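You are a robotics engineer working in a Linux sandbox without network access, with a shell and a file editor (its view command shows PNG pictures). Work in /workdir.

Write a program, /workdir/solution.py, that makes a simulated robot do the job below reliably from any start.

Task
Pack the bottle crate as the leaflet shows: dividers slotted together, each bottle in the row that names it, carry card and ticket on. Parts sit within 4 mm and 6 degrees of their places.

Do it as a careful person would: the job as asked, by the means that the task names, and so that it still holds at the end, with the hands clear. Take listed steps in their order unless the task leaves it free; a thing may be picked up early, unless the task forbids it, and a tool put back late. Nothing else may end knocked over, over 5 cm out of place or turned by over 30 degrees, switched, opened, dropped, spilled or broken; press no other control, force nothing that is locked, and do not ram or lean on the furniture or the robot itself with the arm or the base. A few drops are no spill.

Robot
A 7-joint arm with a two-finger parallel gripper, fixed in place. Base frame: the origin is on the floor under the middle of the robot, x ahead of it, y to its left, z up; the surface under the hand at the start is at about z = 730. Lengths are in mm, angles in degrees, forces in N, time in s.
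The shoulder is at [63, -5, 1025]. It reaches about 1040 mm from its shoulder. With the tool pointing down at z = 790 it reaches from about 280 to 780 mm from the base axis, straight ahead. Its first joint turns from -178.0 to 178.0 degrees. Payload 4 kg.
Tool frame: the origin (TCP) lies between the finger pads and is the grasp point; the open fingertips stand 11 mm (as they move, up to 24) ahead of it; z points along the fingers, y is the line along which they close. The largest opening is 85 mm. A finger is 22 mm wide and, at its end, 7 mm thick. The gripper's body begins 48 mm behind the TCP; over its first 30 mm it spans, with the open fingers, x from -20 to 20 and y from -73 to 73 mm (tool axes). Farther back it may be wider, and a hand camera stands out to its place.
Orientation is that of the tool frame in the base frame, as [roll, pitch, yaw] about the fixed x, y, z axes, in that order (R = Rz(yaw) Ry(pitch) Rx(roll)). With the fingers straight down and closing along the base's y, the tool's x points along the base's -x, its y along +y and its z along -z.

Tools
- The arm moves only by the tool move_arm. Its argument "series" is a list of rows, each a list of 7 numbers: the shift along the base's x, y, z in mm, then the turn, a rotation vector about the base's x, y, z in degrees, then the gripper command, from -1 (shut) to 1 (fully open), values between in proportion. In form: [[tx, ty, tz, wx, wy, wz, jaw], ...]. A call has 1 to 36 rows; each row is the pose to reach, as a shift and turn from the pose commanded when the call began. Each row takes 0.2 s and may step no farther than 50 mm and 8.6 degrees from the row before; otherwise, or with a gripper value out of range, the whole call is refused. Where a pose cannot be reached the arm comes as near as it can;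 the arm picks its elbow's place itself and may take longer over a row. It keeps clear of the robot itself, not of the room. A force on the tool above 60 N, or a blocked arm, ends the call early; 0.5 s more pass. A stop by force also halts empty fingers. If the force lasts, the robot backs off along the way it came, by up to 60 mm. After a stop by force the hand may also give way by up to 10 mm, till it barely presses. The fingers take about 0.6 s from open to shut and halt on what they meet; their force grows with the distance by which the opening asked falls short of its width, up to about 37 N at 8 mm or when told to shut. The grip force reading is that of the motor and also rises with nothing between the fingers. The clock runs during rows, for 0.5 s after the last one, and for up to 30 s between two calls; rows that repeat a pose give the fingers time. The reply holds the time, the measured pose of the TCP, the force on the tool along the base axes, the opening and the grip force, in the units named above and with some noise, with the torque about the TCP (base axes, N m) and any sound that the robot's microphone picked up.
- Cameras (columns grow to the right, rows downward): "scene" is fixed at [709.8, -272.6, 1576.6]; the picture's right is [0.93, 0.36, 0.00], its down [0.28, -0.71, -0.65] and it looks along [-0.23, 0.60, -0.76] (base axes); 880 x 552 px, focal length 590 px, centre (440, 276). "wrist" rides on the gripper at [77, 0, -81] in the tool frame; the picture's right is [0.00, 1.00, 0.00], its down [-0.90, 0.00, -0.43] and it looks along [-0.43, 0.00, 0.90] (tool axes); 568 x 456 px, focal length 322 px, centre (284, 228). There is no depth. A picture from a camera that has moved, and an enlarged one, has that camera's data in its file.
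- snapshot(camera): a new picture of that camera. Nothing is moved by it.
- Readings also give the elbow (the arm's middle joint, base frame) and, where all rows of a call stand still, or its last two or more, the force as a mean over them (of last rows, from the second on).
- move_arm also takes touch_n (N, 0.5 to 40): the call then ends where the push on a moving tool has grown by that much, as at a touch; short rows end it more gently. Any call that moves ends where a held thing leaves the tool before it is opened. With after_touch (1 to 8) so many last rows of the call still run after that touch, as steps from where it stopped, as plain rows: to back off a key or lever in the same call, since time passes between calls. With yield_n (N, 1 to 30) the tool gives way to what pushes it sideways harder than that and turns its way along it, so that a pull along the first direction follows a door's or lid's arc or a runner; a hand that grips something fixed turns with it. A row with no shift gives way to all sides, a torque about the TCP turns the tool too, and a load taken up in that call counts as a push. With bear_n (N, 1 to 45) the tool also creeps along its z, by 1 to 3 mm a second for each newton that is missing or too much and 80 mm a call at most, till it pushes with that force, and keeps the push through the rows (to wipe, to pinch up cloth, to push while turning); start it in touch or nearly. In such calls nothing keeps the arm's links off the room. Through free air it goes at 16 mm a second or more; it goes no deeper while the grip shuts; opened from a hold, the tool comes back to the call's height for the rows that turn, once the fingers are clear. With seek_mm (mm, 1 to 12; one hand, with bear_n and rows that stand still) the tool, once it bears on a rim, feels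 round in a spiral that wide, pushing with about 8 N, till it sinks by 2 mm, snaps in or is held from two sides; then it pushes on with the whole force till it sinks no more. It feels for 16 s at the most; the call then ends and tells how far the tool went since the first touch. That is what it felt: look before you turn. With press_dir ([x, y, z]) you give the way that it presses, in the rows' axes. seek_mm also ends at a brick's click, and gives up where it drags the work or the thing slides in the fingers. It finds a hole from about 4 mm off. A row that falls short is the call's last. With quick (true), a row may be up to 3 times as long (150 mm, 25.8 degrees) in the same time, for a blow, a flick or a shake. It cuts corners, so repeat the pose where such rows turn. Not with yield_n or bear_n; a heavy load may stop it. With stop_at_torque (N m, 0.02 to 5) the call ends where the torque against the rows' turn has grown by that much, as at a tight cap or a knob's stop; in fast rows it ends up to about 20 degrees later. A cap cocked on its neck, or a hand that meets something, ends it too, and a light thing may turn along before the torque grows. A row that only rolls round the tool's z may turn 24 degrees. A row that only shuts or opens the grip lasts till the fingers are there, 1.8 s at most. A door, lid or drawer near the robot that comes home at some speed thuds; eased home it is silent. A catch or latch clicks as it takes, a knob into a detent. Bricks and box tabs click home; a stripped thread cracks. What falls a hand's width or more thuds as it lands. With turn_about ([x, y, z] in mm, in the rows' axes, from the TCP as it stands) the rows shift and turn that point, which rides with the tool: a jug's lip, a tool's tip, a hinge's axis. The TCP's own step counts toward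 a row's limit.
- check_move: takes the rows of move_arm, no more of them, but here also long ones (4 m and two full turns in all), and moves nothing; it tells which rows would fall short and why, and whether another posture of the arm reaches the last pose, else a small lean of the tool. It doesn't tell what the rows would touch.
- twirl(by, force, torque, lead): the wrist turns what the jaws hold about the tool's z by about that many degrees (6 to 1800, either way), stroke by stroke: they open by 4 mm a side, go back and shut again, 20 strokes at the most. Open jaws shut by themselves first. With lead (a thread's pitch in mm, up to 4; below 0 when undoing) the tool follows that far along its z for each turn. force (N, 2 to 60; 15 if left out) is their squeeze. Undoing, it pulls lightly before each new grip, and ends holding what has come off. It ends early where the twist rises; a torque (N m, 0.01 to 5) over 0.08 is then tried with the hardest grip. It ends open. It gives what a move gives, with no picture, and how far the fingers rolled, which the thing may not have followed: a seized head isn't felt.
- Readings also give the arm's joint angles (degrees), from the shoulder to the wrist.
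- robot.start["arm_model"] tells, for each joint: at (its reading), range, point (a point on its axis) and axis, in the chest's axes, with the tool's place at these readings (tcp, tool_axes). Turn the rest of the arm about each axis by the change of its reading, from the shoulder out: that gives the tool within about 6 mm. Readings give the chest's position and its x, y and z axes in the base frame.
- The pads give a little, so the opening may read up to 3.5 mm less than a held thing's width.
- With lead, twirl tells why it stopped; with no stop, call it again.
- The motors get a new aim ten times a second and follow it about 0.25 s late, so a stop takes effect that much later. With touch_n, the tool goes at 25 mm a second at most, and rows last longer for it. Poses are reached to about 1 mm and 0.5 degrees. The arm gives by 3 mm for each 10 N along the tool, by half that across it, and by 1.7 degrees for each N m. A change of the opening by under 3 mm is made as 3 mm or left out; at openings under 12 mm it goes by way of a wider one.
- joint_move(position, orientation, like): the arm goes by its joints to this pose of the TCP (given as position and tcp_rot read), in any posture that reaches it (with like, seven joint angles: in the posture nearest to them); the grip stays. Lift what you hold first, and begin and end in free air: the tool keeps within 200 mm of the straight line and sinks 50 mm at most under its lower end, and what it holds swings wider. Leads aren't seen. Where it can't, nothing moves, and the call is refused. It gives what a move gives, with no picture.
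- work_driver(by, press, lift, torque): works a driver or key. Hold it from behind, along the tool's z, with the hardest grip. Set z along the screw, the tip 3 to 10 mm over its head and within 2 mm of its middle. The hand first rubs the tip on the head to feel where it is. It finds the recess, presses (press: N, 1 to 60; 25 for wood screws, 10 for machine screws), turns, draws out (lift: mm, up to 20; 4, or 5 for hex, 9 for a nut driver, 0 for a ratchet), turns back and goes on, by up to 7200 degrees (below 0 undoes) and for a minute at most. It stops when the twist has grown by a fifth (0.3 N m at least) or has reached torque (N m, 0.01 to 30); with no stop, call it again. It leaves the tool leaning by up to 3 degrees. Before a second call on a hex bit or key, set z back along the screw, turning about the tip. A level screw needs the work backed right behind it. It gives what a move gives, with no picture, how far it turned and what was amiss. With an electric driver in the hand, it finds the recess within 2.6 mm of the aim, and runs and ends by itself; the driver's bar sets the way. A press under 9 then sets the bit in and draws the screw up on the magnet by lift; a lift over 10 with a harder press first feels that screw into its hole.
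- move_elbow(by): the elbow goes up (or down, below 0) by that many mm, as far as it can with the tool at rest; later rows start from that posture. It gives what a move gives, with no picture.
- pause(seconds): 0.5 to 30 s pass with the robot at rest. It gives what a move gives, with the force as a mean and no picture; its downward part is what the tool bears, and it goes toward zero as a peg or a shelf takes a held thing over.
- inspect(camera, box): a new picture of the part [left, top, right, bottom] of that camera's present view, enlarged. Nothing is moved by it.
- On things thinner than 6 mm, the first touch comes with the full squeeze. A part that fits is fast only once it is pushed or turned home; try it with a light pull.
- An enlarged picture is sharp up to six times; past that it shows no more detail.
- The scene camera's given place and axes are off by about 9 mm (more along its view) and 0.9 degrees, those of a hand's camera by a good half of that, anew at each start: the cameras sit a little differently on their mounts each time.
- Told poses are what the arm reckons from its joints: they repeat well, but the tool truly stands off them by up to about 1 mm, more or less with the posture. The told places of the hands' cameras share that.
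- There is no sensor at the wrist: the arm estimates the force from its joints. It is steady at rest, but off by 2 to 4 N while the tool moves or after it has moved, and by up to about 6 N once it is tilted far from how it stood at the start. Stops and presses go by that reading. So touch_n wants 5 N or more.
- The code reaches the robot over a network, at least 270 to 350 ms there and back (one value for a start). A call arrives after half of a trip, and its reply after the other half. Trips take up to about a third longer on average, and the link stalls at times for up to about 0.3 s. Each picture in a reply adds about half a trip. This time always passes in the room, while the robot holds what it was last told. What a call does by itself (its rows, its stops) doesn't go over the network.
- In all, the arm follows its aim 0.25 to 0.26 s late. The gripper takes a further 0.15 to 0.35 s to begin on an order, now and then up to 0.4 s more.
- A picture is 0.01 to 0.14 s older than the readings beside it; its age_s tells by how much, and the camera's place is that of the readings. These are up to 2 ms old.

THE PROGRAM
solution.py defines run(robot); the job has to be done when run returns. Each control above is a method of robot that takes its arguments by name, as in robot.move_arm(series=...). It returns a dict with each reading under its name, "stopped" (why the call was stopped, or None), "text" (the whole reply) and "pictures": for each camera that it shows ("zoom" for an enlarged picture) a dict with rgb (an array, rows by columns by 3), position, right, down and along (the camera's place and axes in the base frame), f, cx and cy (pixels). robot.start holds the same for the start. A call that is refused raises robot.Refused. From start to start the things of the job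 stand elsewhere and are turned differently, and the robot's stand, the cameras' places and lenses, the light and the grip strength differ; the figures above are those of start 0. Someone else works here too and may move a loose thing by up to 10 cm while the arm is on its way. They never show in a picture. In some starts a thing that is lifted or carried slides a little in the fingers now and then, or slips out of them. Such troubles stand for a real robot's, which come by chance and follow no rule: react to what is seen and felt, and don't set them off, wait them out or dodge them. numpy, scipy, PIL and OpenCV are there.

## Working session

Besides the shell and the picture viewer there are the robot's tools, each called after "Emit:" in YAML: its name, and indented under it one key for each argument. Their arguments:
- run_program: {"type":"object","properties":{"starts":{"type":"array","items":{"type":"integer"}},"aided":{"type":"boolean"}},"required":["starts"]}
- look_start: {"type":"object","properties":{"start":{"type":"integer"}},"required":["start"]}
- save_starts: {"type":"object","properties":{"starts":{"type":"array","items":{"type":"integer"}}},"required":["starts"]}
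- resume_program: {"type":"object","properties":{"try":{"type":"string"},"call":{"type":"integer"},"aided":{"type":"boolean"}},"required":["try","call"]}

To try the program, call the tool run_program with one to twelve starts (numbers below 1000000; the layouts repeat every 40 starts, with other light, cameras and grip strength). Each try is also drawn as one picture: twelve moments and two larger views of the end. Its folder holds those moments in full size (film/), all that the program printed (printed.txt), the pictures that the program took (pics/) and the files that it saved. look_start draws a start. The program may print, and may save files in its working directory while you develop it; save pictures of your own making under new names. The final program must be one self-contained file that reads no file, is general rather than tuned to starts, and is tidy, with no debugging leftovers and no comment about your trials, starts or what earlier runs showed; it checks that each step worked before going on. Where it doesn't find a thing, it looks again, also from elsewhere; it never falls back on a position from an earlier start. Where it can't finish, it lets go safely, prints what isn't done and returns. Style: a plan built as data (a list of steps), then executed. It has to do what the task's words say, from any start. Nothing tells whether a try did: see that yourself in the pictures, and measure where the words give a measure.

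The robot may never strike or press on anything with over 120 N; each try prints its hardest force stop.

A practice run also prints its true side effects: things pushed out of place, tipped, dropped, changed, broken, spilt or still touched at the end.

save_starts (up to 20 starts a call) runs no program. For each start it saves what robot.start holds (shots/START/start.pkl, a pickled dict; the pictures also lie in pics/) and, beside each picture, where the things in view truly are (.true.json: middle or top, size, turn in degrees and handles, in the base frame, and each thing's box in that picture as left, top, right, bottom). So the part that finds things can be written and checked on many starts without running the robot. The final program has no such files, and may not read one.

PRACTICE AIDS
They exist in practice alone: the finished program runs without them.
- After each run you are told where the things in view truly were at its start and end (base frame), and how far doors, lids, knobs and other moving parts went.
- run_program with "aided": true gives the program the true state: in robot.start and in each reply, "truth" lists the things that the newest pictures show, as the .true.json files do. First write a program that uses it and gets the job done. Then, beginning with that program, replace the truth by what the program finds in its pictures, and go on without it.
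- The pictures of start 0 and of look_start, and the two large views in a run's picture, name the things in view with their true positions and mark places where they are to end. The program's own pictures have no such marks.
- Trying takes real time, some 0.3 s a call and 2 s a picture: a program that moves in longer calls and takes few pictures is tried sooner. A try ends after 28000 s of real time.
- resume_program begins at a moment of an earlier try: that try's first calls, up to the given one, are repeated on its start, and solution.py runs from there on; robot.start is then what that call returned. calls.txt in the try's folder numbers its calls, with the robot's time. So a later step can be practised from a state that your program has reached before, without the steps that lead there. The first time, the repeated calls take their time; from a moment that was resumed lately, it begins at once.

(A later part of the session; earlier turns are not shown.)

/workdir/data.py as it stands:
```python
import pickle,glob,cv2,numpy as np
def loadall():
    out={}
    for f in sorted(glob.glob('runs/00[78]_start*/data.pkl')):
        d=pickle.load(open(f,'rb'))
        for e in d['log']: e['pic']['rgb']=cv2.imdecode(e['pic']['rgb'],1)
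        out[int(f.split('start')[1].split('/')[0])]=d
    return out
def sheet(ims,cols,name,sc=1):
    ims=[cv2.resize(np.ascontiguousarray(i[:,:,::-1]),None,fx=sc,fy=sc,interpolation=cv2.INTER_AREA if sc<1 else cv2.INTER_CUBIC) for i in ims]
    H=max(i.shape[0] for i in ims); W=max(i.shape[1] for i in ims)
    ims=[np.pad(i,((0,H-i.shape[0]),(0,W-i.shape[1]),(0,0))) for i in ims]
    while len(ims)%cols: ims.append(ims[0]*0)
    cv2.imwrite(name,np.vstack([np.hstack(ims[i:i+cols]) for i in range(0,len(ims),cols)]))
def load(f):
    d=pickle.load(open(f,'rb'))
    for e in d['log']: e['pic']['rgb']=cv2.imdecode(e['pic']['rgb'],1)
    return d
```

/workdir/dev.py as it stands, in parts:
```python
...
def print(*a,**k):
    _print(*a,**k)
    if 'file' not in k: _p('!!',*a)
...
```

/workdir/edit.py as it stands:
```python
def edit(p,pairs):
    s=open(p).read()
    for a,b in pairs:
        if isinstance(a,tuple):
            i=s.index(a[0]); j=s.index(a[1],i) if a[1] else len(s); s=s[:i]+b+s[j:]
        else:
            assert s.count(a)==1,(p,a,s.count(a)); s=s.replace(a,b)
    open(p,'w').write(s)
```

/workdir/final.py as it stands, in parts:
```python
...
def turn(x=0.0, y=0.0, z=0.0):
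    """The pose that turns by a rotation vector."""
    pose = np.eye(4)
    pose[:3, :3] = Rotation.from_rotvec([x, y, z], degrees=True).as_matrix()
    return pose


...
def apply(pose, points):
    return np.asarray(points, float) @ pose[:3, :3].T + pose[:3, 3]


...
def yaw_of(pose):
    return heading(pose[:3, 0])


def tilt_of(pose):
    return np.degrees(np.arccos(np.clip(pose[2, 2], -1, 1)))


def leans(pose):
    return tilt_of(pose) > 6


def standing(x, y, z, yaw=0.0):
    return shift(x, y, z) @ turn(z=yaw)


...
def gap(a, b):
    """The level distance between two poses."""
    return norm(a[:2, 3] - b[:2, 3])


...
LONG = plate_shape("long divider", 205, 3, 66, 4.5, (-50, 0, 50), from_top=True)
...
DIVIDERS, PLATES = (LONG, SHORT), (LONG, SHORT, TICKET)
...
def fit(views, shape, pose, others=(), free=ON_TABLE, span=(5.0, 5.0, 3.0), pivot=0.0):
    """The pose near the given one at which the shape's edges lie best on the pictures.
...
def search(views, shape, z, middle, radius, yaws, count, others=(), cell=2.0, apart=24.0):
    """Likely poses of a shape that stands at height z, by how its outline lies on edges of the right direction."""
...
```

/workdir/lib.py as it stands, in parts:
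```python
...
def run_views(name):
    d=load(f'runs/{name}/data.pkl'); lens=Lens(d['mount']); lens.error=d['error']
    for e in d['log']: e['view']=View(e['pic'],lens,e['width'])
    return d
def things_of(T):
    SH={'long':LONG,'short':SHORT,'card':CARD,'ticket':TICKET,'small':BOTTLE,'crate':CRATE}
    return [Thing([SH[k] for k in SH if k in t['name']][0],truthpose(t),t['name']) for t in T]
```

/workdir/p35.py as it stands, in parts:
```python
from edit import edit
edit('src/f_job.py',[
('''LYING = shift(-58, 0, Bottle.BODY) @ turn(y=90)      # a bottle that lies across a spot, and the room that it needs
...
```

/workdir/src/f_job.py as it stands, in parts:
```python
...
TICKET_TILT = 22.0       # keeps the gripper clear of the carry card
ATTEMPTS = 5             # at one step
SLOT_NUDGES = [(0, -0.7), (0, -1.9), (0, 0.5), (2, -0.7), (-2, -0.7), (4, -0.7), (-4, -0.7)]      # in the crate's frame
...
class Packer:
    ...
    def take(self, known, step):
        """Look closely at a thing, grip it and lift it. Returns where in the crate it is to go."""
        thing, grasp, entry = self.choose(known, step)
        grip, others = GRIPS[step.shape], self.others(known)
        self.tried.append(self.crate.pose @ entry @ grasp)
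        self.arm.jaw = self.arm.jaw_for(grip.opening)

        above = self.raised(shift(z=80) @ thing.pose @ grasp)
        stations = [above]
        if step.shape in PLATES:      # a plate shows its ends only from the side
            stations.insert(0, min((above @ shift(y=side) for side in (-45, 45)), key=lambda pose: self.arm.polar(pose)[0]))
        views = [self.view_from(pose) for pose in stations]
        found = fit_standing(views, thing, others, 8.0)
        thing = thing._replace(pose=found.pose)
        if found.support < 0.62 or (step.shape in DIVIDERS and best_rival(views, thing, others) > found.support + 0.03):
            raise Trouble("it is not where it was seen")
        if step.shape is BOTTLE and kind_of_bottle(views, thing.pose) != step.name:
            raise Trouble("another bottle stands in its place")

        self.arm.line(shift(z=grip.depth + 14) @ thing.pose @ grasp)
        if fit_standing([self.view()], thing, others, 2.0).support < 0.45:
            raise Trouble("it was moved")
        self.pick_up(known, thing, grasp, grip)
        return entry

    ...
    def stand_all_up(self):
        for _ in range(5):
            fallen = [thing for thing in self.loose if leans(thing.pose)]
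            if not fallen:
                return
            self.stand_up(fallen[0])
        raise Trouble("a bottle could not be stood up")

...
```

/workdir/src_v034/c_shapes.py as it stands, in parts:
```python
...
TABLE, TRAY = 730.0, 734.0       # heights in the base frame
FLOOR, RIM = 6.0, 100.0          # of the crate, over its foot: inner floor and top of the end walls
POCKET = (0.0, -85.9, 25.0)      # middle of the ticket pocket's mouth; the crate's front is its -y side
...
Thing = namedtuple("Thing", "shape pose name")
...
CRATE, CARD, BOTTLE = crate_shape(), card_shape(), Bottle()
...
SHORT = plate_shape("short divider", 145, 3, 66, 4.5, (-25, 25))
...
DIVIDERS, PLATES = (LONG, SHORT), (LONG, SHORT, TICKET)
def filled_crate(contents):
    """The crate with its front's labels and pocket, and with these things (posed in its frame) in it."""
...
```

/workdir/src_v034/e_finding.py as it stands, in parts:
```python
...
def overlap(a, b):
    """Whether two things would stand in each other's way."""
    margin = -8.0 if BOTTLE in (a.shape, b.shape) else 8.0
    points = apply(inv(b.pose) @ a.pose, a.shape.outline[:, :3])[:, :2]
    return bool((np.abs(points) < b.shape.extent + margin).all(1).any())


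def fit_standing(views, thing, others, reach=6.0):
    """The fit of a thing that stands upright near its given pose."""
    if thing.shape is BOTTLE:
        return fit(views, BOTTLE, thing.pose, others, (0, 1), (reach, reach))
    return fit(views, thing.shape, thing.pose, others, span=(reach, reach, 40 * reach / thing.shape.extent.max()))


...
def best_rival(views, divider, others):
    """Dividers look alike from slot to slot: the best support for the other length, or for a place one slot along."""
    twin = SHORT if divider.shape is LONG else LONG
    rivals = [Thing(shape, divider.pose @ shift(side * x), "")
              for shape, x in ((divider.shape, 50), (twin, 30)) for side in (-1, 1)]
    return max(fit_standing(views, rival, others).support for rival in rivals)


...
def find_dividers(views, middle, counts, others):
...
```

```bash
cd /workdir && cat src/e_finding.py; cat lib.py; cat res.py; cat b6.py
```

```text
# ---------------------------------------------------------------- finding

TINT_LEEWAY = 3.2        # the largest tint_gap between a colour and the kind that it is taken for


def overlap(a, b):
    """Whether two things would stand in each other's way."""
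    margin = -8.0 if BOTTLE in (a.shape, b.shape) else 8.0
    points = apply(inv(b.pose) @ a.pose, a.shape.outline[:, :3])[:, :2]
    return bool((np.abs(points) < b.shape.extent + margin).all(1).any())


def fit_standing(views, thing, others, reach=6.0):
    """The fit of a thing that stands upright near its given pose."""
    if thing.shape is BOTTLE:
        return fit(views, BOTTLE, thing.pose, others, (0, 1), (reach, reach))
    return fit(views, thing.shape, thing.pose, others, span=(reach, reach, 40 * reach / thing.shape.extent.max()))


def best_of(views, shape, guesses, count, others, least):
    """Up to count things of this shape, fitted from the guesses, that are well supported and stand apart."""
    guesses = [Thing(shape, pose, shape.name) for pose in guesses]
    fits = [fit_standing(views, guess, others) for guess in guesses if not any(overlap(guess, other) for other in others)]
    most = max([found.count for found in fits] + [1])
    chosen = []
    for found in sorted(fits, key=lambda found: -found.support * min(1, 1.6 * found.count / most)):
        thing = Thing(shape, found.pose, shape.name)
        if found.support >= least and found.ends >= 0.6 * least and not any(overlap(thing, other) for other in [*others, *chosen]):
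            chosen.append(thing)
    return chosen[:count]


def tint_of(colours):
    """The hue and saturation of the more colourful half of some samples, which leaves out glare and lettering."""
    hsv = cv2.cvtColor(np.float32(colours)[None] / 255, cv2.COLOR_RGB2HSV)[0]
    chroma = hsv[:, 1] * hsv[:, 2]
    hsv = hsv[chroma >= np.median(chroma)]
    return np.median(wrap(hsv[:, 0])), np.median(hsv[:, 1])


def tint_gap(tint, kind):
    hue, saturation = TINTS[kind]
    return np.hypot(wrap(tint[0] - hue) / 12, (tint[1] - saturation) / 0.15)


def match_tints(tints, kinds):
    """Pairs of a tint's index and a kind, shared out so that they fit best; poor matches are left out."""
    gaps = np.array([[tint_gap(tint, kind) for kind in kinds] for tint in tints]).reshape(len(tints), len(kinds))
    pairs = zip(*linear_sum_assignment(np.minimum(gaps, TINT_LEEWAY) ** 2))
    return [(i, kinds[k]) for i, k in pairs if gaps[i, k] < TINT_LEEWAY]


def cap_tint(views, pose, others=()):
    lying = tilt_of(pose) > 55
    rings = [ring(5, z, 12, x=-7) for z in (103, 109)] if lying else [ring(radius, 115, 12) for radius in (4, 8)]
    points = apply(pose, np.vstack(rings)[:, :3])
    colours = np.vstack([view.colours(points, others) for view in views])
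    return tint_of(colours) if len(colours) > 6 else (180.0, 0.0)


def kind_of_bottle(views, pose, others=()):
    tint = cap_tint(views, pose, others)
    kind = min(TINTS, key=lambda kind: tint_gap(tint, kind))
    return kind if tint_gap(tint, kind) < TINT_LEEWAY else None


def label_points(crate, row):
    return apply(crate, [(row + x, -81.5, z) for x in np.linspace(-21, 21, 22) for z in np.linspace(42, 51.5, 6)])


def blueness(view):
    """A picture of how much bluer each pixel is than what is around it, from 0 to 1."""
    blue = view.tones[..., 2] - view.tones[..., 0]
    around = cv2.medianBlur(np.uint8(np.clip(blue * 100 + 128, 0, 255)), 61) / 100 - 1.28
    return np.float32(np.clip((blue - np.maximum(around, -0.12)) * 4 - 0.1, 0, 1))


def blue_share(views, blues, ticket, heights, others=()):
    """How blue the pictures are where the ticket's face would be at these heights."""
    face = apply(ticket, [(x, 0, z) for x in range(-27, 28, 6) for z in heights])
    samples = [view.sample(blue, view.project(face)[None])[0][view.shows(face, others)] for view, blue in zip(views, blues)]
    return np.concatenate([[0]] + samples).mean()


def best_rival(views, divider, others):
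    """Dividers look alike from slot to slot: the best support for the other length, or for a place one slot along."""
    twin = SHORT if divider.shape is LONG else LONG
    rivals = [Thing(shape, divider.pose @ shift(side * x), "")
              for shape, x in ((divider.shape, 50), (twin, 30)) for side in (-1, 1)]
    return max(fit_standing(views, rival, others).support for rival in rivals)


def find_crate_roughly(views):
    """The crate, from single pictures of a camera whose error is not known yet."""
    fits = [fit([view], CRATE, pose, span=(6.0, 6.0, 3.0)) for view in views
            for pose in search([view], CRATE, TABLE, apply(view.pose, [0, -60, 480]), 260, range(0, 180, 3), 3, cell=3.0)]
    best = max(fits, key=lambda found: found.support * min(1, found.count / 350))
    return best.pose if best.support > 0.5 else None


def find_again(views, thing):
    """The pose of the crate or the carry card, which may have been moved a little; None if it isn't seen."""
    yaws = yaw_of(thing.pose) + np.arange(-60, 61, 2)
    guesses = search(views, thing.shape, thing.pose[2, 3], thing.pose[:3, 3], 150, yaws, 12)
    found = best_of(views, thing.shape, [thing.pose] + guesses, 1, [], 0.75 if thing.shape is CARD else 0.52)
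    return found[0].pose if found else None


def find_card(views, middle, others):
    guesses = search(views, CARD, TRAY, middle, 650, range(0, 180, 3), 8, others, cell=3.0)
    return best_of(views, CARD, guesses, 1, others, 0.72)


def find_dividers(views, middle, counts, others):
    found = []
    for shape in DIVIDERS:
        if counts[shape.name]:
            guesses = search(views, shape, TRAY, middle, 400, np.arange(0, 180, 1.5), 60, others + found)
            found += best_of(views, shape, guesses, counts[shape.name], others + found, 0.62)
    return found


def find_ticket(views, middle, others):
    """The ticket is the blue thing that has its edges."""
    patch, blues = Patch(middle, 650, 3.0), [blueness(view) for view in views]
    total, weight = 0.0, 1.0
    for view, image in zip(views, blues):
        blue, seen = patch.lay(view, image, TRAY + 30, others)
        total, weight = total + blue * seen, weight + seen
    spots = patch.peaks(cv2.GaussianBlur(np.float32(total / weight), (0, 0), 3), 8, 60)
    guesses = [pose for spot in spots
               for pose in search(views, TICKET, TRAY, patch.xy[spot], 24, range(0, 180, 4), 6, others, apart=10)]
    poses = [fit_standing(views, Thing(TICKET, pose, ""), others).pose for pose in guesses]
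    shares = [blue_share(views, blues, pose, (10, 16, 34, 40), others) for pose in poses]
    least = max(0.5, 0.75 * max(shares))
    return best_of(views, TICKET, [pose for pose, share in zip(poses, shares) if share > least], 1, others, 0.5)


def find_bottles(views, middle, kinds, others):
    guesses = search(views, BOTTLE, TRAY, middle, 650, [0], 36, others)
    bottles = best_of(views, BOTTLE, guesses, 18, others, 0.62)
    tints = [cap_tint(views, bottle.pose, [other for other in bottles if other is not bottle]) for bottle in bottles]
    return [bottles[index]._replace(name=kind) for index, kind in match_tints(tints, kinds)]


# ---------------------------------------------------------------- finding a bottle that was dropped

AXES = np.array([(turn(z=yaw) @ turn(y=tilt))[:3, 2] for tilt in range(0, 113, 7)
                 for yaw in np.linspace(0, 360, 1 + int(50 * np.sin(np.radians(tilt))), endpoint=False)])


def cap_of(pose):
    return apply(pose, [0, 0, Bottle.CAP_MIDDLE])


def bottle_along(axis, cap):
    """The pose of a bottle with this axis and its cap at this point. Its y is level."""
    return standing(*cap, heading(axis)) @ turn(y=heading([axis[2], norm(axis[:2])])) @ shift(z=-Bottle.CAP_MIDDLE)


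def fit_stray(views, pose, others):
    """The fit of a bottle that stands, leans or lies near this pose."""
    for free, span in (((1, 3, 2, 0, 4), (6.0, 9.0, 7.0)), ((0, 4, 2, 1, 3), (7.0, 10.0, 3.0))):
        found = fit(views, BOTTLE, pose, others, free, span, Bottle.CAP_MIDDLE)
        pose = bottle_along(found.pose[:3, 2], cap_of(found.pose))
    return found._replace(pose=pose)


def tintedness(view, kind):
    """A picture of how bright in a kind's tint it is around each pixel, from 0 to 1."""
    hue, saturation, value = cv2.split(cv2.cvtColor(np.float32(view.rgb) / 255, cv2.COLOR_RGB2HSV))
    share = np.exp(-tint_gap((hue, saturation), kind) ** 2) * np.minimum(1, value / np.percentile(value, 60)) ** 2
    return cv2.GaussianBlur(np.float32(share), (0, 0), 4)


def whiteness(view):
    """A picture of how white it is around each pixel, from 0 to 1."""
    share = np.minimum(1, view.rgb.min(2) / np.percentile(view.rgb.max(2), 95)) ** 2
    return cv2.GaussianBlur(np.float32(share), (0, 0), 4)


def likely_caps(views, middle, kind, others):
    """Points over the table, outside the known things, that all pictures show in a kind's tint; the best first."""
    patch, heights = Patch(middle, 650, 5.0), np.arange(TABLE + 12, TABLE + 200, 8)
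    total, weight = np.zeros((2,) + patch.xy.shape[:2] + heights.shape, np.float32)
    for view in views:
        image = tintedness(view, kind)
        for level, z in enumerate(heights):
            share, seen = patch.lay(view, image, z, others)
            total[..., level] += seen * np.log(share + 0.03)
            weight[..., level] += seen
    score = (total - 3) / (weight + 1)
    i, j, level = np.nonzero((score == maximum_filter(score, (5, 5, 3))) & (weight > 1))
    points = np.column_stack([patch.xy[i, j], heights[level]])[np.argsort(-score[i, j, level])]
    for shape, pose, _ in others:
        points = points[~inside(apply(inv(pose), points), shape.boxes, 5.0)]
    return points


def likely_axes(views, whites, cap, others):
    """For a bottle with its cap here: upright, and the three axes at which its white label shows best."""
    def white_at(heights):
        total, weight = 0.0, 1.0
        for (view, white), z in itertools.product(zip(views, whites), heights):
            way = view.eye - cap
            side = way - AXES * (AXES @ way)[:, None]
            size = norm(side, axis=1)
            points = cap + AXES * (z - Bottle.CAP_MIDDLE) + side * (Bottle.BODY / size)[:, None]
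            seen = view.shows(points, others) * size / norm(way)
            total, weight = total + seen * view.sample(white, view.project(points)[None])[0], weight + seen
        return total / weight

    score = white_at((36, 49)) - white_at((12, 70))
    lowest = cap[2] - AXES[:, 2] * Bottle.CAP_MIDDLE - Bottle.BODY * norm(AXES[:, :2], axis=1)
    score[lowest < TABLE - 13] = -1
    chosen = [AXES[0]]
    for _ in range(3):
        score[AXES @ chosen[-1] > 0.98] = -1
        chosen.append(AXES[score.argmax()])
    return chosen


def find_strays(views, middle, kind, count, others):
    """Up to so many bottles of a kind, wherever and however they have come to rest."""
    whites = [whiteness(view) for view in views]
    fits = [fit_stray(views, bottle_along(axis, cap), others) for cap in likely_caps(views, middle, kind, others)[:12]
            for axis in likely_axes(views, whites, cap, others)]
    found = []
    for seen in sorted(fits, key=lambda seen: -seen.support):
        waist = apply(seen.pose, [[0, 0, 45]])
        new = not any(inside(apply(inv(pose), waist), shape.boxes).any() for shape, pose, _ in others + found)
        if new and seen.support > 0.72 and seen.count > 60 and kind_of_bottle(views, seen.pose, others) == kind:
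            found.append(Thing(BOTTLE, seen.pose, kind))
    return found[:count]


import glob
for f in sorted(glob.glob('/workdir/src/[a-y]_*.py')): exec(compile(open(f).read(),f,'exec'))
from data import *
import time
np.set_printoptions(suppress=True,linewidth=200,precision=2)
def truthpose(t):
    p=standing(t['centre'][0],t['centre'][1],t['foot_top_z'][0],t['yaw'])
    if 'crate' in t['name']: p=p@shift(y=4.4)
    if 'card' in t['name']: p=p@turn(z=90)
    return p
def err(p,q,per=180):
    d=inv(q)@p; return np.r_[d[:3,3],wrap(yaw_of(d),per)]
def draw(view,things,others=(),sc=1):
    im=cv2.resize(view.rgb,None,fx=sc,fy=sc,interpolation=cv2.INTER_CUBIC)
    for shape,pose in things:
        for e in gather([view],shape,pose,others,2):
            m=e.nearest(np.zeros(e.count),e.blur(.25))[1]
            for u,k in zip(e.pixels,m): cv2.circle(im,tuple(int(x) for x in ((u+.5)*sc-.5)*16),14,(0,255,0) if k>.2 else (255,0,255),-1,cv2.LINE_AA,4)
    return im
def mkviews(d):
    e=d['log'][0]; lens=Lens(inv(e['pose'])@camera_pose(e['pic']))
    V={}
    for e in d['log']: V.setdefault(e['tag'],[]).append(View(e['pic'],lens,e['width']))
    return lens,V
def run_views(name):
    d=load(f'runs/{name}/data.pkl'); lens=Lens(d['mount']); lens.error=d['error']
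    for e in d['log']: e['view']=View(e['pic'],lens,e['width'])
    return d
def things_of(T):
    SH={'long':LONG,'short':SHORT,'card':CARD,'ticket':TICKET,'small':BOTTLE,'crate':CRATE}
    return [Thing([SH[k] for k in SH if k in t['name']][0],truthpose(t),t['name']) for t in T]
"""usage: res.py bodyfile RUN:NDONE ... : build a solution.py that resumes with the state of one of these runs"""
import sys,pickle,subprocess,re,numpy as np
from lib import *
body=open(sys.argv[1]).read(); subprocess.run(['sh','mk.sh']); states=[]
for a in sys.argv[2:]:
    run,nd=a.split(':'); d=pickle.load(open(f'runs/{run}/data.pkl','rb'))
    line=[l for l in open(f'runs/{run}/log.txt') if '] stock' in l][0]
    P=lambda pat:[(int(x),int(y)) for n,x,y in re.findall('('+pat+r')\((-?\d+),(-?\d+)\)',line)]
    spots=P('olive|vineg|date |rose ')+[tuple(np.mean(P('short'),axis=0).tolist())]
    tk=[(t['name'].replace('round ',''),truthpose(t).tolist()) for t in d['truth'] if 'ticket' in t['name'] or 'card' in t['name']]
    st={k:v for k,v in d['start'].items() if k!='truth'}
    states.append(dict(start=st,mount=d['mount'].tolist(),error=d['error'].tolist(),crate=d['crate'].tolist(),nd=int(nd),spots=spots,tk=tk,f=int(run.split('start')[1])))
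open('solution.py','a').write(f'''
_STATES={states!r}
def _resume(robot):
    import os
    d=_STATES[0]
    robot.start={{**d['start'],**robot.start}}
    r=robot.pause(seconds=0.5); robot.start={{**robot.start,**r,'pictures':robot.snapshot(camera='wrist')['pictures']}}
    s=Packer(robot); s.lens.mount=np.array(d['mount']); s.lens.error=np.array(d['error'])
    s.done,s.todo=s.todo[:d['nd']],s.todo[d['nd']:]; s.crate=Thing(filled_crate(s.done),np.array(d['crate']),'crate')
    s.loose=[Thing(TICKET if 'tick' in n else CARD,np.array(p),n) for n,p in d['tk'] if n in [x.name for x in s.todo]]
    s.spots=[shift(x,y,734) for x,y in d['spots']]
    return s
def run(robot):
    _go(robot)
{body}
'''.replace("def run(robot):\n    _go(robot)\n",""))
print([round(s['f'],2) for s in states])
def _run(robot):
    s=_resume(robot); s.arm.jaw=s.arm.jaw_for(36)
    for k in range(3):
        try:
            s.carry_out(s.todo[0],s.recover()); print('step done'); break
        except Trouble as t: print('trouble',t)
    s.view_from(s.arm.aim)
```

```bash
cd /workdir && cat > t40.py <<'EOF'
from lib import *
d=run_views('035_start125')
L=[e for e in d['log'] if 174<=e['call']<=177 or 265<=e['call']<=276]
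for e in L: print(e['call'],e['tag'],[ (t['centre'],t['yaw'],t['tilt'],t['foot_top_z']) for t in e['truth'] if 'short' in t['name'] and (t['tilt']>0)])
ims=[e['view'].rgb for e in L[:6]]
im=np.vstack([np.hstack(ims[:3]),np.hstack((ims[3:]+ims)[:3])])
cv2.imwrite('tmp/a.png',cv2.resize(im,None,fx=0.8,fy=0.8,interpolation=cv2.INTER_AREA)[...,::-1])
EOF
python t40.py
```

```text
175 start/take [([-87.0, 594.0, 776.0], -42.0, 8, [734.0, 819.0])]
177 start/take [([-87.0, 594.0, 776.0], -42.0, 8, [734.0, 819.0])]
266 start/take [([-87.0, 594.0, 776.0], -42.0, 8, [734.0, 819.0])]
268 start/take [([-87.0, 594.0, 776.0], -42.0, 8, [734.0, 819.0])]
270 start/take [([-87.0, 594.0, 776.0], -42.0, 8, [734.0, 819.0])]
276 start/line_up [([298.0, 399.0, 917.0], -140.0, 8, [875.0, 960.0])]
```

View /workdir/tmp/a.png

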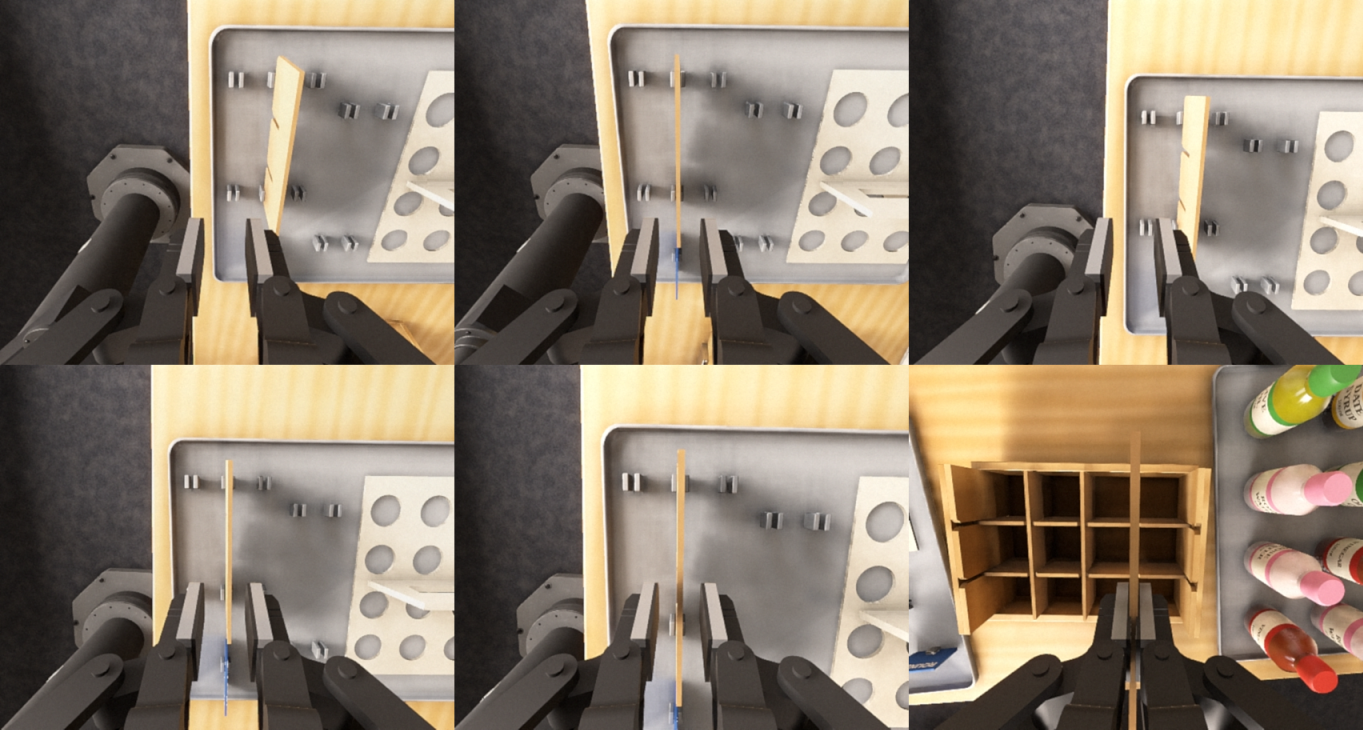

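```bash
cd /workdir && grep -n "ticket lean" runs/035_start82/log.txt | head -3; awk '/ticket lean/{f=1} f' runs/035_start82/log.txt | cut -c1-330 | head -50; grep -h "left the tool" runs/0{19,20,25,35}*/log.txt | grep '!!' | cut -c1-70
```

```text
220:[321 726s] ticket lean 15 strain 0 joints [63. 26. 14. 96. -7. 59. -7.]
241:[365 809s] ticket lean 10 strain 0 joints [ 10.  13. -60. 123.  14.  52.  52.]
[321 726s] ticket lean 15 strain 0 joints [63. 26. 14. 96. -7. 59. -7.]
[325 733s]    take ticket sup 0.93 e 0.85 n 92 d [-0.1  0.   0. ] [ 0.  0. -0.] truth[-0.3 -0.5  0. ] yaw -0.0 tilt 0
[327 735s]    take ticket sup 1.00 e 1.00 n 44 d [0.5 0.2 0. ] [0.  0.  0.1] truth[-0.8 -0.8  0. ] yaw -0.1 tilt 0
[328 738s]    feel short 0.4 [-0.5  0.9 -1. ] 20.7
[331 745s]    picked [  92.   26.   -0.   90.   10.   76. -143.] 1.9
[333 747s]    check_crate crate sup 0.83 e 0.88 n 102 d [0.7 1.1 0. ] [ 0.   0.  -0.7] truth[-1.9 -0.6  0. ] yaw 0.5 tilt 0
[335 750s]    TEXT , -0.25, 0.07] width: 1.9 grasp_force: 27.5 joint angles: [99.6, 19.7, 19.8, 135.2, 45.9, 27.6, -176.0] elbow: [42.0, 143.1, 1420.0] out of reach, approached as far as the arm can: row 4 (row 4: the arm would meet the robot's body; short by 3.0 mm and 0.0 degrees) joints allow a turn about the tool's z of: [0.
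[336 750s]    check_crate crate sup 0.84 e 1.00 n 95 d [0.3 1.1 0. ] [ 0.  0. -0.] truth[-2.2 -1.7  0. ] yaw 0.6 tilt 0
[337 752s]    TEXT  -0.21, 0.08] width: 1.9 grasp_force: 27.2 joint angles: [99.6, 19.5, 19.7, 135.2, 45.8, 27.7, -176.0] elbow: [42.0, 142.2, 1421.1] out of reach, approached as far as the arm can: row 1 (row 1: the arm would meet the robot's body; short by 22.0 mm and 0.0 degrees) joints allow a turn about the tool's z of: [0.
[337 752s] !! ticket: the arm fell short of a pose
[338 753s]    TEXT 7, -0.16, 0.12] width: 1.9 grasp_force: 27.8 joint angles: [98.0, 12.9, 16.8, 131.9, 39.6, 36.5, -167.8] elbow: [51.9, 94.9, 1435.0] out of reach, approached as far as the arm can: row 2 (row 2: the arm would meet the robot's body; short by 9.0 mm and 0.0 degrees) joints allow a turn about the tool's z of: [0.
[338 753s] !! ticket: the arm fell short of a pose
[342 766s]    stop: stopped in row 18: the force on the tool changed by as much as was asked; the commanded po [0.2 0.7 0.8] 1.9
[342 766s]    feel short 7.6 [0.2 0.7 0.8] 1.9
[344 770s]    let go [  92.   28.   -0.   93.   10.   70. -143.]
[363 806s]    check_crate crate sup 0.87 e 0.88 n 150 d [-0.5  1.   0. ] [0.  0.  0.1] truth[-1.3  0.3  0. ] yaw -0.1 tilt 0
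[365 809s]    check_crate crate sup 0.91 e 1.00 n 149 d [ 0.1 -0.   0. ] [ 0.   0.  -0.1] truth[-1.4  0.3  0. ] yaw -0.0 tilt 0
[365 809s]    blue 0.0
[365 809s]    blue 0.0
[365 809s] tints 
[365 809s] stock crate(329,362) ticke(103,405)
[365 809s] ticket lean 10 strain 0 joints [ 10.  13. -60. 123.  14.  52.  52.]
[369 820s]    take ticket sup 0.89 e 0.88 n 110 d [0.5 1.7 0. ] [ 0.   0.  -0.9] truth[ 1.2 -0.5  0. ] yaw 0.2 tilt 0
[371 822s]    take ticket sup 1.00 e 1.00 n 54 d [-0.2 -0.4  0. ] [0. 0. 0.] truth[ 1.3 -0.2  0. ] yaw 0.1 tilt 0
[372 825s]    feel short -0.2 [-0.8  1.  -0.8] 20.0
[375 831s]    picked [ 58.  32. -49.  92.  29.  77.  19.] 1.9
[377 834s]    check_crate crate sup 0.83 e 0.83 n 127 d [0.7 0.4 0. ] [ 0.  0. -0.] truth[-2.  -0.1  0. ] yaw -0.0 tilt 0
[380 837s]    check_crate crate sup 0.75 e 1.00 n 85 d [0.5 0.4 0. ] [ 0.   0.  -0.1] truth[-2.5 -0.5  0. ] yaw 0.1 tilt 0
[382 839s]    check_crate crate sup 0.87 e 1.00 n 70 d [ 0.7 -0.6  0. ] [ 0.   0.  -0.5] truth[-3.2  0.   0. ] yaw 0.7 tilt 0
[384 844s]    stop: stopped in row 12: the force on the tool changed by as much as was asked; the commanded po [-1.   0.   0.3] 1.9
[384 844s]    feel short 5.2 [-1.   0.   0.3] 1.9
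[392 857s]    check_crate crate sup 0.87 e 0.83 n 150 d [-1.9  0.3  0. ] [0.  0.  0.6] truth[-1.3 -0.3  0. ] yaw 0.1 tilt 0
[392 857s]    blue 0.93
[392 857s]    blue 0.0
[394 858s]    check_crate crate sup 0.89 e 0.87 n 149 d [ 0. -0.  0.] [0.  0.  0.1] truth[-1.3 -0.2  0. ] yaw -0.0 tilt 0
[394 858s]    blue 0.93
[394 858s]    blue 0.0
[395 858s]    shown_in_place carry card sup 0.96 e 0.97 n 47 d [-0.5 -0.8  0. ] [ 0.  0. -0.] truth[-0.5  1.7  0. ] yaw 0.0 tilt 0
[404 878s]    check_crate crate sup 0.86 e 0.87 n 149 d [-0.4  0.8  0. ] [ 0.   0.  -0.1] truth[-1.5 -0.2  0. ] yaw 0.1 tilt 0
[404 878s]    shown_in_place carry card sup 0.99 e 0.99 n 523 d [-0.8 -0.4  0. ] [0.  0.  0.1] truth[-0.2  1.5  0. ] yaw -0.0 tilt 0
[404 878s] !! The crate is packed.
[404 878s] end cpu 76 lowest elbow 1255.1
[137 290s] !! olive oil: stopped in row 6: the held thing left the too
[251 536s] !! date syrup: stopped in row 9: the held thing left the to
[284 607s] !! date syrup: stopped in row 4: the held thing left the to
[311 636s] !! rose water: stopped in row 6: the held thing left the to
[46 129s] !! long divider: stopped in row 6: the held thing left the t
[216 478s] !! vinegar: stopped in row 6: the held thing left the tool;
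[267 589s] !! date syrup: stopped in row 4: the held thing left the to
[149 336s] !! olive oil: stopped in row 6: the held thing left the too
[183 415s] !! olive oil: stopped in row 6: the held thing left the too
[96 233s] !! short divider: stopped in row 4: the held thing left the 
[259 598s] !! date syrup: stopped in row 6: the held thing left the to
[293 680s] !! date syrup: stopped in row 5: the held thing left the to
[341 795s] !! rose water: stopped in row 5: the held thing left the to
```

```bash
cd /workdir && for f in $(grep -l "left the tool\|not in the fingers" runs/0{1,2,3}*/log.txt); do grep -B4 "!!.*\(left the tool\|not in the fingers\)" $f | grep -v "take \|rival" | cut -c1-100 | sed "s|^|${f:5:13} |" | grep -v "stop:" ; done | head -70
```

```text
013_start1/lo [301 636s]    feel short 0.0 [-0.1 -0.5  0.6] 40.0
013_start1/lo [303 639s]    see_hold bottle sup 0.90 e 0.90 n 86 d [ 2.1  0.5 -1.3] [-0.  -1.7  0. ] 
013_start1/lo [304 641s] !! rose water: stopped in row 6: the held thing left the tool; the commanded pose is now 
013_start4/lo [204 446s]    feel short -0.5 [ 0.3 -1.4  1.7] 40.1
013_start4/lo [206 448s]    see_hold bottle sup 0.91 e 0.97 n 88 d [-0.3  0.2  0. ] [ 0.  -0.3  0. ] truth[-0.5 -0
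013_start4/lo [207 450s] !! vinegar: stopped in row 6: the held thing left the tool; the commanded pose is now the
014_start5/lo [114 251s]    feel short -0.1 [-1.9 -0.1  0.5] 20.0
014_start5/lo [117 256s] !! short divider: stopped in row 6: the held thing left the tool; the commanded pose is n
014_start9/lo [294 597s]    feel short -0.4 [ 0.4 -1.1  0.9] 39.5
014_start9/lo [296 599s]    see_hold bottle sup 0.98 e 0.97 n 91 d [-0.2  0.2  0.9] [-0. -0. -0.] 
014_start9/lo [297 601s] !! rose water: stopped in row 6: the held thing left the tool; the commanded pose is now 
019_start12/l [134 286s]    feel short 0.0 [ 0.5 -0.7  1.4] 39.9
019_start12/l [136 288s]    see_hold bottle sup 0.99 e 1.00 n 85 d [-0.4 -0.6  0.1] [-0.  0. -0.] truth[-1.4  0.2 
019_start12/l [137 290s] !! olive oil: stopped in row 6: the held thing left the tool; the commanded pose is now t
019_start16/l [251 536s]    SOUND 0, 0.0, 0.0], [0.0, 1.0, 0.0], [0.0, 0.0, 1.0]]
019_start16/l heard: thud
019_start16/l stopped in row 9: the held thing left the tool; the commanded pose is now the measured one
019_start16/l [251 536s] !! date syrup: stopped in row 9: the held thing left the tool; the commanded pose is now 
019_start16/l --
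019_start16/l [280 601s]    feel short -0.3 [-0.8  0.2  1. ] 40.2
019_start16/l [282 604s]    see_hold bottle sup 0.97 e 1.00 n 86 d [0.2 0.6 0.7] [ 0. -0. -0.] 
019_start16/l [284 607s] !! date syrup: stopped in row 4: the held thing left the tool; the commanded pose is now 
019_start5/lo [308 631s]    feel short -0.2 [-0.9 -0.2  1.1] 40.0
019_start5/lo [310 633s]    see_hold bottle sup 0.95 e 1.00 n 86 d [0.7 0.6 1.5] [ 0.  0. -0.] 
019_start5/lo [311 636s] !! rose water: stopped in row 6: the held thing left the tool; the commanded pose is now 
020_start53/l [43 124s]    feel short 0.0 [0.5 1.6 1.4] 20.5
020_start53/l [46 129s] !! long divider: stopped in row 6: the held thing left the tool; the commanded pose is now
020_start57/l [213 473s]    feel short -0.1 [-1.  -1.7  0.5] 39.5
020_start57/l [215 476s]    see_hold bottle sup 0.90 e 0.97 n 86 d [ 0.8 -0.6  0.7] [-0. -0. -0.] truth[-1.3 -1.5 
020_start57/l [216 478s] !! vinegar: stopped in row 6: the held thing left the tool; the commanded pose is now the
020_start57/l --
020_start57/l [263 582s]    feel short -0.6 [ 0.6 -0.8  1.3] 40.2
020_start57/l [265 585s]    see_hold bottle sup 0.92 e 0.97 n 91 d [ 0.1 -0.4  1.1] [ 0.  0. -0.] truth[-1.1 -1.7 
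020_start57/l [267 589s] !! date syrup: stopped in row 4: the held thing left the tool; the commanded pose is now 
025_start45/l [146 332s]    feel short -0.6 [2.1 0.7 0.9] 40.0
025_start45/l [148 334s]    see_hold bottle sup 0.99 e 1.00 n 91 d [1.7 0.1 1. ] [-0. -0.  0.] truth[ 0.5 -1.3 -0.
025_start45/l [149 336s] !! olive oil: stopped in row 6: the held thing left the tool; the commanded pose is now t
025_start45/l --
025_start45/l [180 410s]    feel short -0.4 [1.5 0.  1.6] 40.0
025_start45/l [182 412s]    see_hold bottle sup 0.98 e 1.00 n 91 d [1.3 0.  0.6] [ 0. -0. -0.] truth[ 0.7 -0.3 -0.
025_start45/l [183 415s] !! olive oil: stopped in row 6: the held thing left the tool; the commanded pose is now t
035_start125/ [93 228s]    feel short -0.1 [-1.3  1.3  0.2] 20.0
035_start125/ [96 233s] !! short divider: stopped in row 4: the held thing left the tool; the commanded pose is no
035_start127/ [257 594s]    feel short -0.1 [-0.6  2.1  1.5] 40.0
035_start127/ [259 598s] !! date syrup: stopped in row 6: the held thing left the tool; the commanded pose is now 
035_start127/ --
035_start127/ [290 674s]    feel short -0.2 [ 0.3 -0.3  0.7] 40.0
035_start127/ [293 680s] !! date syrup: stopped in row 5: the held thing left the tool; the commanded pose is now 
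035_start127/ --
035_start127/ [338 789s]    feel short 0.4 [-1.   0.8  0.4] 40.0
035_start127/ [341 795s] !! rose water: stopped in row 5: the held thing left the tool; the commanded pose is now 
```

```bash
cd /workdir && cat > p36.py <<'EOF'
from edit import edit
edit('src/c_shapes.py',[
('''FLOOR, RIM = 6.0, 100.0 ''','''CLIP = 16.0                      # height of the clips in which the plates stand on their tray
FLOOR, RIM = 6.0, 100.0 '''),
])
edit('src/e_finding.py',[
('''def best_of(views, shape, guesses, count, others, least):
    """Up to count things of this shape, fitted from the guesses, that are well supported and stand apart."""
    guesses = [Thing(shape, pose, shape.name) for pose in guesses]
    fits = [fit_standing(views, guess, others) for guess in guesses if not any(overlap(guess, other) for other in others)]
''','''def fit_perched(views, plate, others):
    """The fit of a plate that has fallen back near its given pose, and may ride on its clips with one end or both."""
    pose = standing(*plate.pose[:2, 3], TRAY + CLIP / 2, yaw_of(plate.pose))
    for free, span in (((2, 4, 1, 5), (CLIP * 0.7, 10.0, 6.0)), ((0, 1, 5, 2, 4, 3), (12.0, 2.0, 2.0)),
                       ((2, 4, 0, 1, 5, 3), (3.0, 2.0, 2.0))):
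        found = fit(views, plate.shape, pose, others, free, span, plate.shape.height)
        pose = found.pose
    return found


def fit_at_rest(views, thing, others):
    """The fit of a thing that stands near its given pose; a plate may also be perched."""
    found = fit_standing(views, thing, others, 8.0)
    if thing.shape in PLATES and found.support < 0.9:
        perched = fit_perched(views, thing, others)
        if perched.support > max(0.75, found.support + 0.08):
            return perched
    return found


def best_of(views, shape, guesses, count, others, least, fitter=fit_standing):
    """Up to count things of this shape, fitted from the guesses, that are well supported and stand apart."""
    guesses = [Thing(shape, pose, shape.name) for pose in guesses]
    fits = [fitter(views, guess, others) for guess in guesses if not any(overlap(guess, other) for other in others)]
'''),
('''            found += best_of(views, shape, guesses, counts[shape.name], others + found, 0.62)
    return found
''','''            some = best_of(views, shape, guesses, counts[shape.name], others + found, 0.62)
            missing = counts[shape.name] - len(some)
            found += some + (best_of(views, shape, guesses[:30], missing, others + found + some, 0.7, fit_perched) if missing else [])
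    return found
'''),
])
edit('src/f_job.py',[
("        found = fit_standing(views, thing, others, 8.0)\n","        found = fit_at_rest(views, thing, others)\n"),
("fallen = [thing for thing in self.loose if leans(thing.pose)]","fallen = [thing for thing in self.loose if thing.shape is BOTTLE and leans(thing.pose)]"),
("ATTEMPTS = 5  ","ATTEMPTS = 6  "),
])
EOF
python p36.py; cat > t41.py <<'EOF'
from lib import *
d=run_views('035_start125'); L=d['log']
print(sorted(set((e['call'],e['tag']) for e in L if 97<e['call']<180)))
def V(a,b): return [e['view'] for e in L if a<=e['call']<=b]
crate=Thing(filled_crate([]),d['crate'],'crate')
card=Thing(CARD,standing(86,718,734,-43+90),'card')
def show(p): return np.round(apply(p,[0,0,33]),1),round(yaw_of(p),1),round(tilt_of(p),1)
for (a,b,c,e,n) in ((98,113,121,127,2),(145,160,168,173,1),(178,193,201,202,1),(207,222,230,235,1)):
    t=time.time(); vs=V(a,b)+V(c,e)
    f=find_dividers(vs,card.pose[:3,3],Counter({SHORT.name:n}),[crate,card]); print(len(vs),[show(x.pose) for x in f],round(time.time()-t,1))
for a,b,g in ((175,177,standing(-85,592,734,-44)),(175,177,standing(-90,598,734,138)),(266,268,standing(-84,592,734,-42)),(266,268,standing(-92,592,734,-40))):
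    t=time.time(); th=Thing(SHORT,g,''); s=fit_standing(V(a,b),th,[card],8); f=fit_at_rest(V(a,b),th,[card]); print(round(s.support,2),round(f.support,2),f.count,show(f.pose),round(best_rival(V(a,b),th._replace(pose=f.pose),[card]),2),round(time.time()-t,1))
EOF
python t41.py
```

```text
[(100, 'start/survey'), (102, 'start/survey'), (104, 'start/survey'), (106, 'start/survey'), (108, 'start/survey'), (110, 'start/survey'), (112, 'start/survey'), (113, 'start/find_placed'), (116, 'start/find_placed/look_about'), (118, 'start/find_placed/look_about'), (120, 'start/find_placed/look_about'), (123, 'start/take_stock/look_about'), (125, 'start/take_stock/look_about'), (127, 'start/take_stock/look_about'), (129, 'start/take'), (131, 'start/take'), (133, 'start/take'), (139, 'start/line_up'), (144, 'start/find_placed'), (147, 'start/survey'), (149, 'start/survey'), (151, 'start/survey'), (153, 'start/survey'), (155, 'start/survey'), (157, 'start/survey'), (159, 'start/survey'), (160, 'start/find_placed'), (163, 'start/find_placed/look_about'), (165, 'start/find_placed/look_about'), (167, 'start/find_placed/look_about'), (169, 'start/take_stock/look_about'), (171, 'start/take_stock/look_about'), (173, 'start/take_stock/look_about'), (175, 'start/take'), (177, 'start/take')]
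11 [(array([-66. , 620.1, 767. ]), np.float64(137.1), np.float64(0.0)), (array([-111.5,  547. ,  767. ]), np.float64(137.0), np.float64(0.0))] 2.9
11 [(array([-83.7, 593.3, 767. ]), np.float64(136.9), np.float64(0.0))] 2.6
9 [(array([-86.5, 590.6, 767. ]), np.float64(137.0), np.float64(0.0))] 2.2
11 [(array([-86.4, 595.8, 767. ]), np.float64(136.9), np.float64(0.0))] 2.8
0.59 0.59 187 (array([-85.2, 592.9, 767. ]), np.float64(-42.2), np.float64(0.0)) 0.63 0.3
0.61 0.61 191 (array([-89.4, 596.7, 767. ]), np.float64(137.8), np.float64(0.0)) 0.63 0.3
0.72 0.94 185 (array([-87. , 595.2, 776.5]), np.float64(-42.3), np.float64(7.8)) 0.86 0.3
0.59 0.59 158 (array([-83.3, 594.6, 767. ]), np.float64(-44.4), np.float64(0.0)) 0.65 0.3
```

```bash
cd /workdir && cat > p37.py <<'EOF'
from edit import edit
edit('src/e_finding.py',[
(('def fit_perched(','def fit_at_rest('),'''def fit_perched(views, plate, others):
    """The fit of a plate that has fallen back near its given pose and rides on a clip with one end."""
    foot = standing(*plate.pose[:2, 3], TRAY + 0.6 * CLIP, yaw_of(plate.pose))
    pitch = np.degrees(0.6 * CLIP / plate.shape.extent[0])
    fits = [fit_standing(views, plate._replace(pose=foot @ turn(y=side * pitch)), others, 12.0) for side in (-1, 1)]
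    pose = max(fits, key=lambda found: found.support).pose
    return fit(views, plate.shape, pose, others, (2, 4, 0, 1, 5), (3.0, 2.0, 2.0), plate.shape.height)


'''),
])
EOF
python p37.py; cat >> t41.py <<'EOF'
vs=V(98,113)+V(121,127)
G=search(vs,SHORT,TRAY,card.pose[:3,3],400,np.arange(0,180,1.5),60,[crate,card])
for i,g in enumerate(G[:24]):
    th=Thing(SHORT,g,''); t=time.time(); s=fit_standing(vs,th,[crate,card]); f=fit_perched(vs,th,[crate,card]); print(i,show(g)[0][:2],round(s.support,2),round(s.ends,2),s.count,'|',round(f.support,2),round(f.ends,2),show(f.pose)[0],show(f.pose)[2],round(time.time()-t,1))
EOF
python t41.py | tail -n +2
```

```text
11 [(array([-66. , 620.1, 767. ]), np.float64(137.1), np.float64(0.0)), (array([-111.5,  547. ,  767. ]), np.float64(137.0), np.float64(0.0))] 2.9
11 [(array([-83.7, 593.3, 767. ]), np.float64(136.9), np.float64(0.0))] 2.6
9 [(array([-86.5, 590.6, 767. ]), np.float64(137.0), np.float64(0.0))] 2.2
11 [(array([-86.4, 595.8, 767. ]), np.float64(136.9), np.float64(0.0))] 2.7
0.59 0.87 208 (array([-86.9, 594.6, 775.9]), np.float64(-42.3), np.float64(7.6)) 0.76 0.3
0.61 0.91 208 (array([-87. , 594.5, 775.8]), np.float64(137.7), np.float64(7.6)) 0.77 0.3
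0.72 0.98 184 (array([-87.2, 594.9, 776.4]), np.float64(-42.2), np.float64(7.8)) 0.87 0.3
0.59 0.99 183 (array([-87.3, 594.8, 776.4]), np.float64(-42.2), np.float64(7.8)) 0.87 0.3
0 [160. 742.] 0.38 0.3 447 | 0.34 0.19 [172.7 730.  778.3] 2.2 0.3
1 [264. 434.] 0.69 0.73 324 | 0.59 0.57 [265.3 434.9 773.6] 5.7 0.2
2 [232. 436.] 0.74 0.58 283 | 0.67 0.52 [229.4 440.7 775.6] 8.2 0.2
3 [210. 396.] 0.34 0.28 358 | 0.52 0.28 [195.7 408.1 778.4] 3.1 0.3
4 [314. 492.] 0.46 0.32 260 | 0.38 0.24 [300.5 508.4 769.8] 3.3 0.2
5 [264. 398.] 0.7 0.63 304 | 0.66 0.48 [260.5 400.1 772.8] 7.1 0.2
6 [270. 470.] 0.67 0.65 258 | 0.68 0.68 [271.5 467.5 777.6] 6.7 0.2
7 [-60. 618.] 0.95 0.95 215 | 0.67 0.68 [-64.2 617.4 775.9] 8.1 0.2
8 [-146.  832.] 0.36 0.19 115 | 0.46 0.21 [-148.4  823.8  775.7] 6.4 0.2
9 [-190.  788.] 0.47 0.25 116 | 0.45 0.39 [-194.4  778.4  775.2] 9.3 0.1
10 [-178.  590.] 0.28 0.19 155 | 0.31 0.26 [-173.   581.9  778.4] 9.1 0.2
11 [-174.  804.] 0.44 0.22 115 | 0.34 0.24 [-171.2  800.3  776.5] 7.9 0.2
12 [452. 562.] 0.21 0.15 229 | 0.21 0.11 [442.6 566.8 775.1] 7.5 0.2
13 [484. 536.] 0.27 0.13 155 | 0.31 0.14 [488.6 530.  773.3] 4.9 0.2
14 [ 86. 712.] 0.33 0.28 483 | 0.36 0.15 [ 87.8 710.9 777.9] 5.1 0.3
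15 [-34. 478.] 0.33 0.2 216 | 0.35 0.15 [-29.4 475.9 775.7] 7.9 0.2
16 [-86. 702.] 0.48 0.19 176 | 0.44 0.22 [-87.5 695.6 776.2] 7.6 0.2
17 [-88. 594.] 0.58 0.43 163 | 0.75 0.77 [-87.5 595.5 776.6] 8.6 0.2
18 [418. 590.] 0.25 0.11 274 | 0.28 0.23 [406.6 596.8 774.2] 8.8 0.2
19 [ -4. 754.] 0.3 0.07 240 | 0.32 0.24 [  6.6 764.7 777.2] 8.7 0.2
20 [-66. 726.] 0.41 0.2 184 | 0.51 0.18 [-61.2 721.4 781.3] 6.6 0.2
21 [-80. 490.] 0.33 0.25 166 | 0.38 0.26 [-74.9 488.1 778.8] 6.1 0.2
22 [292. 366.] 0.59 0.51 286 | 0.62 0.48 [293.6 363.3 776.9] 8.4 0.2
23 [-114.  524.] 0.31 0.22 125 | 0.38 0.23 [-123.   535.6  775. ] 5.5 0.2
```

```bash
cd /workdir && cat > p38.py <<'EOF'
from edit import edit
edit('src/e_finding.py',[
(('def fit_perched(','    most = max('),'''def fit_perched(views, divider, others):
    """The fit of a divider that has fallen back near its given pose and rides on a clip with one end."""
    foot = standing(*divider.pose[:2, 3], TRAY + 0.6 * CLIP, yaw_of(divider.pose))
    pitch = np.degrees(0.6 * CLIP / divider.shape.extent[0])
    fits = [fit_standing(views, divider._replace(pose=foot @ turn(y=side * pitch)), others, 12.0) for side in (-1, 1)]
    pose = max(fits, key=lambda found: found.support).pose
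    return fit(views, divider.shape, pose, others, (2, 4, 0, 1, 5), (3.0, 2.0, 2.0), divider.shape.height)


def fit_at_rest(views, thing, others, reach=6.0):
    """The fit of a thing that stands near its given pose; a divider may also be perched."""
    found = fit_standing(views, thing, others, reach)
    if thing.shape in DIVIDERS and 0.4 < found.support < 0.85:
        perched = fit_perched(views, thing, others)
        if perched.support > max(0.7, found.support + 0.1):
            return perched
    return found


def best_of(views, shape, guesses, count, others, least):
    """Up to count things of this shape, fitted from the guesses, that are well supported and stand apart."""
    guesses = [Thing(shape, pose, shape.name) for pose in guesses]
    fits = [fit_at_rest(views, guess, others) for guess in guesses if not any(overlap(guess, other) for other in others)]
'''),
(("            some = best_of(","    return found\n"),'''            found += best_of(views, shape, guesses, counts[shape.name], others + found, 0.62)
'''),
])
edit('src/f_job.py',[("fit_at_rest(views, thing, others)","fit_at_rest(views, thing, others, 8.0)")])
EOF
python p38.py; python t41.py | sed -n 2,9p; cat > t42.py <<'EOF'
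from lib import *
import sys
for r in sorted(sum([glob.glob(f'runs/{a}*') for a in sys.argv[1:]],[])):
    d=run_views(r[5:]); L=d['log']
    first=[e['call'] for e in L if e['tag']=='start/take'][0]
    vs=[e['view'] for e in L if e['call']<first and 'labels' not in e['tag']]
    crate=Thing(filled_crate([]),d['crate'],'crate'); T=things_of(d['truth'])
    card=[t for t in T if t.shape is CARD][0]; t0=time.time()
    f=find_dividers(vs,card.pose[:3,3],Counter({SHORT.name:3,LONG.name:2}),[crate,card]+[t for t in T if t.shape is BOTTLE])
    print(r[5:],len(f),[round(float(min(gap(x.pose,t.pose) for t in T if t.shape is x.shape)),1) for x in f],[round(float(tilt_of(x.pose))) for x in f],[round(fit_standing(vs,x,[crate,card]).support,2) for x in f],round(time.time()-t0))
EOF
python t42.py 035 020 025
```

```text
11 [(array([-66. , 620.1, 767. ]), np.float64(137.1), np.float64(0.0)), (array([-87.5, 595.5, 776.6]), np.float64(137.9), np.float64(8.6))] 4.2
11 [(array([-86.8, 594.7, 776.7]), np.float64(137.3), np.float64(5.9))] 4.7
9 [(array([-86.9, 594.4, 777.6]), np.float64(137.9), np.float64(7.0))] 4.0
11 [(array([-87.1, 594.9, 777. ]), np.float64(137.6), np.float64(7.3))] 4.7
0.59 0.87 208 (array([-86.9, 594.6, 775.9]), np.float64(-42.3), np.float64(7.6)) 0.76 0.3
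0.61 0.91 208 (array([-87. , 594.5, 775.8]), np.float64(137.7), np.float64(7.6)) 0.77 0.3
0.72 0.98 184 (array([-87.2, 594.9, 776.4]), np.float64(-42.2), np.float64(7.8)) 0.87 0.3
0.59 0.99 183 (array([-87.3, 594.8, 776.4]), np.float64(-42.2), np.float64(7.8)) 0.87 0.3
Still running in the background as job /tmp/bash_jobs.1000/153d6e25fac3 (pid 7572).
```

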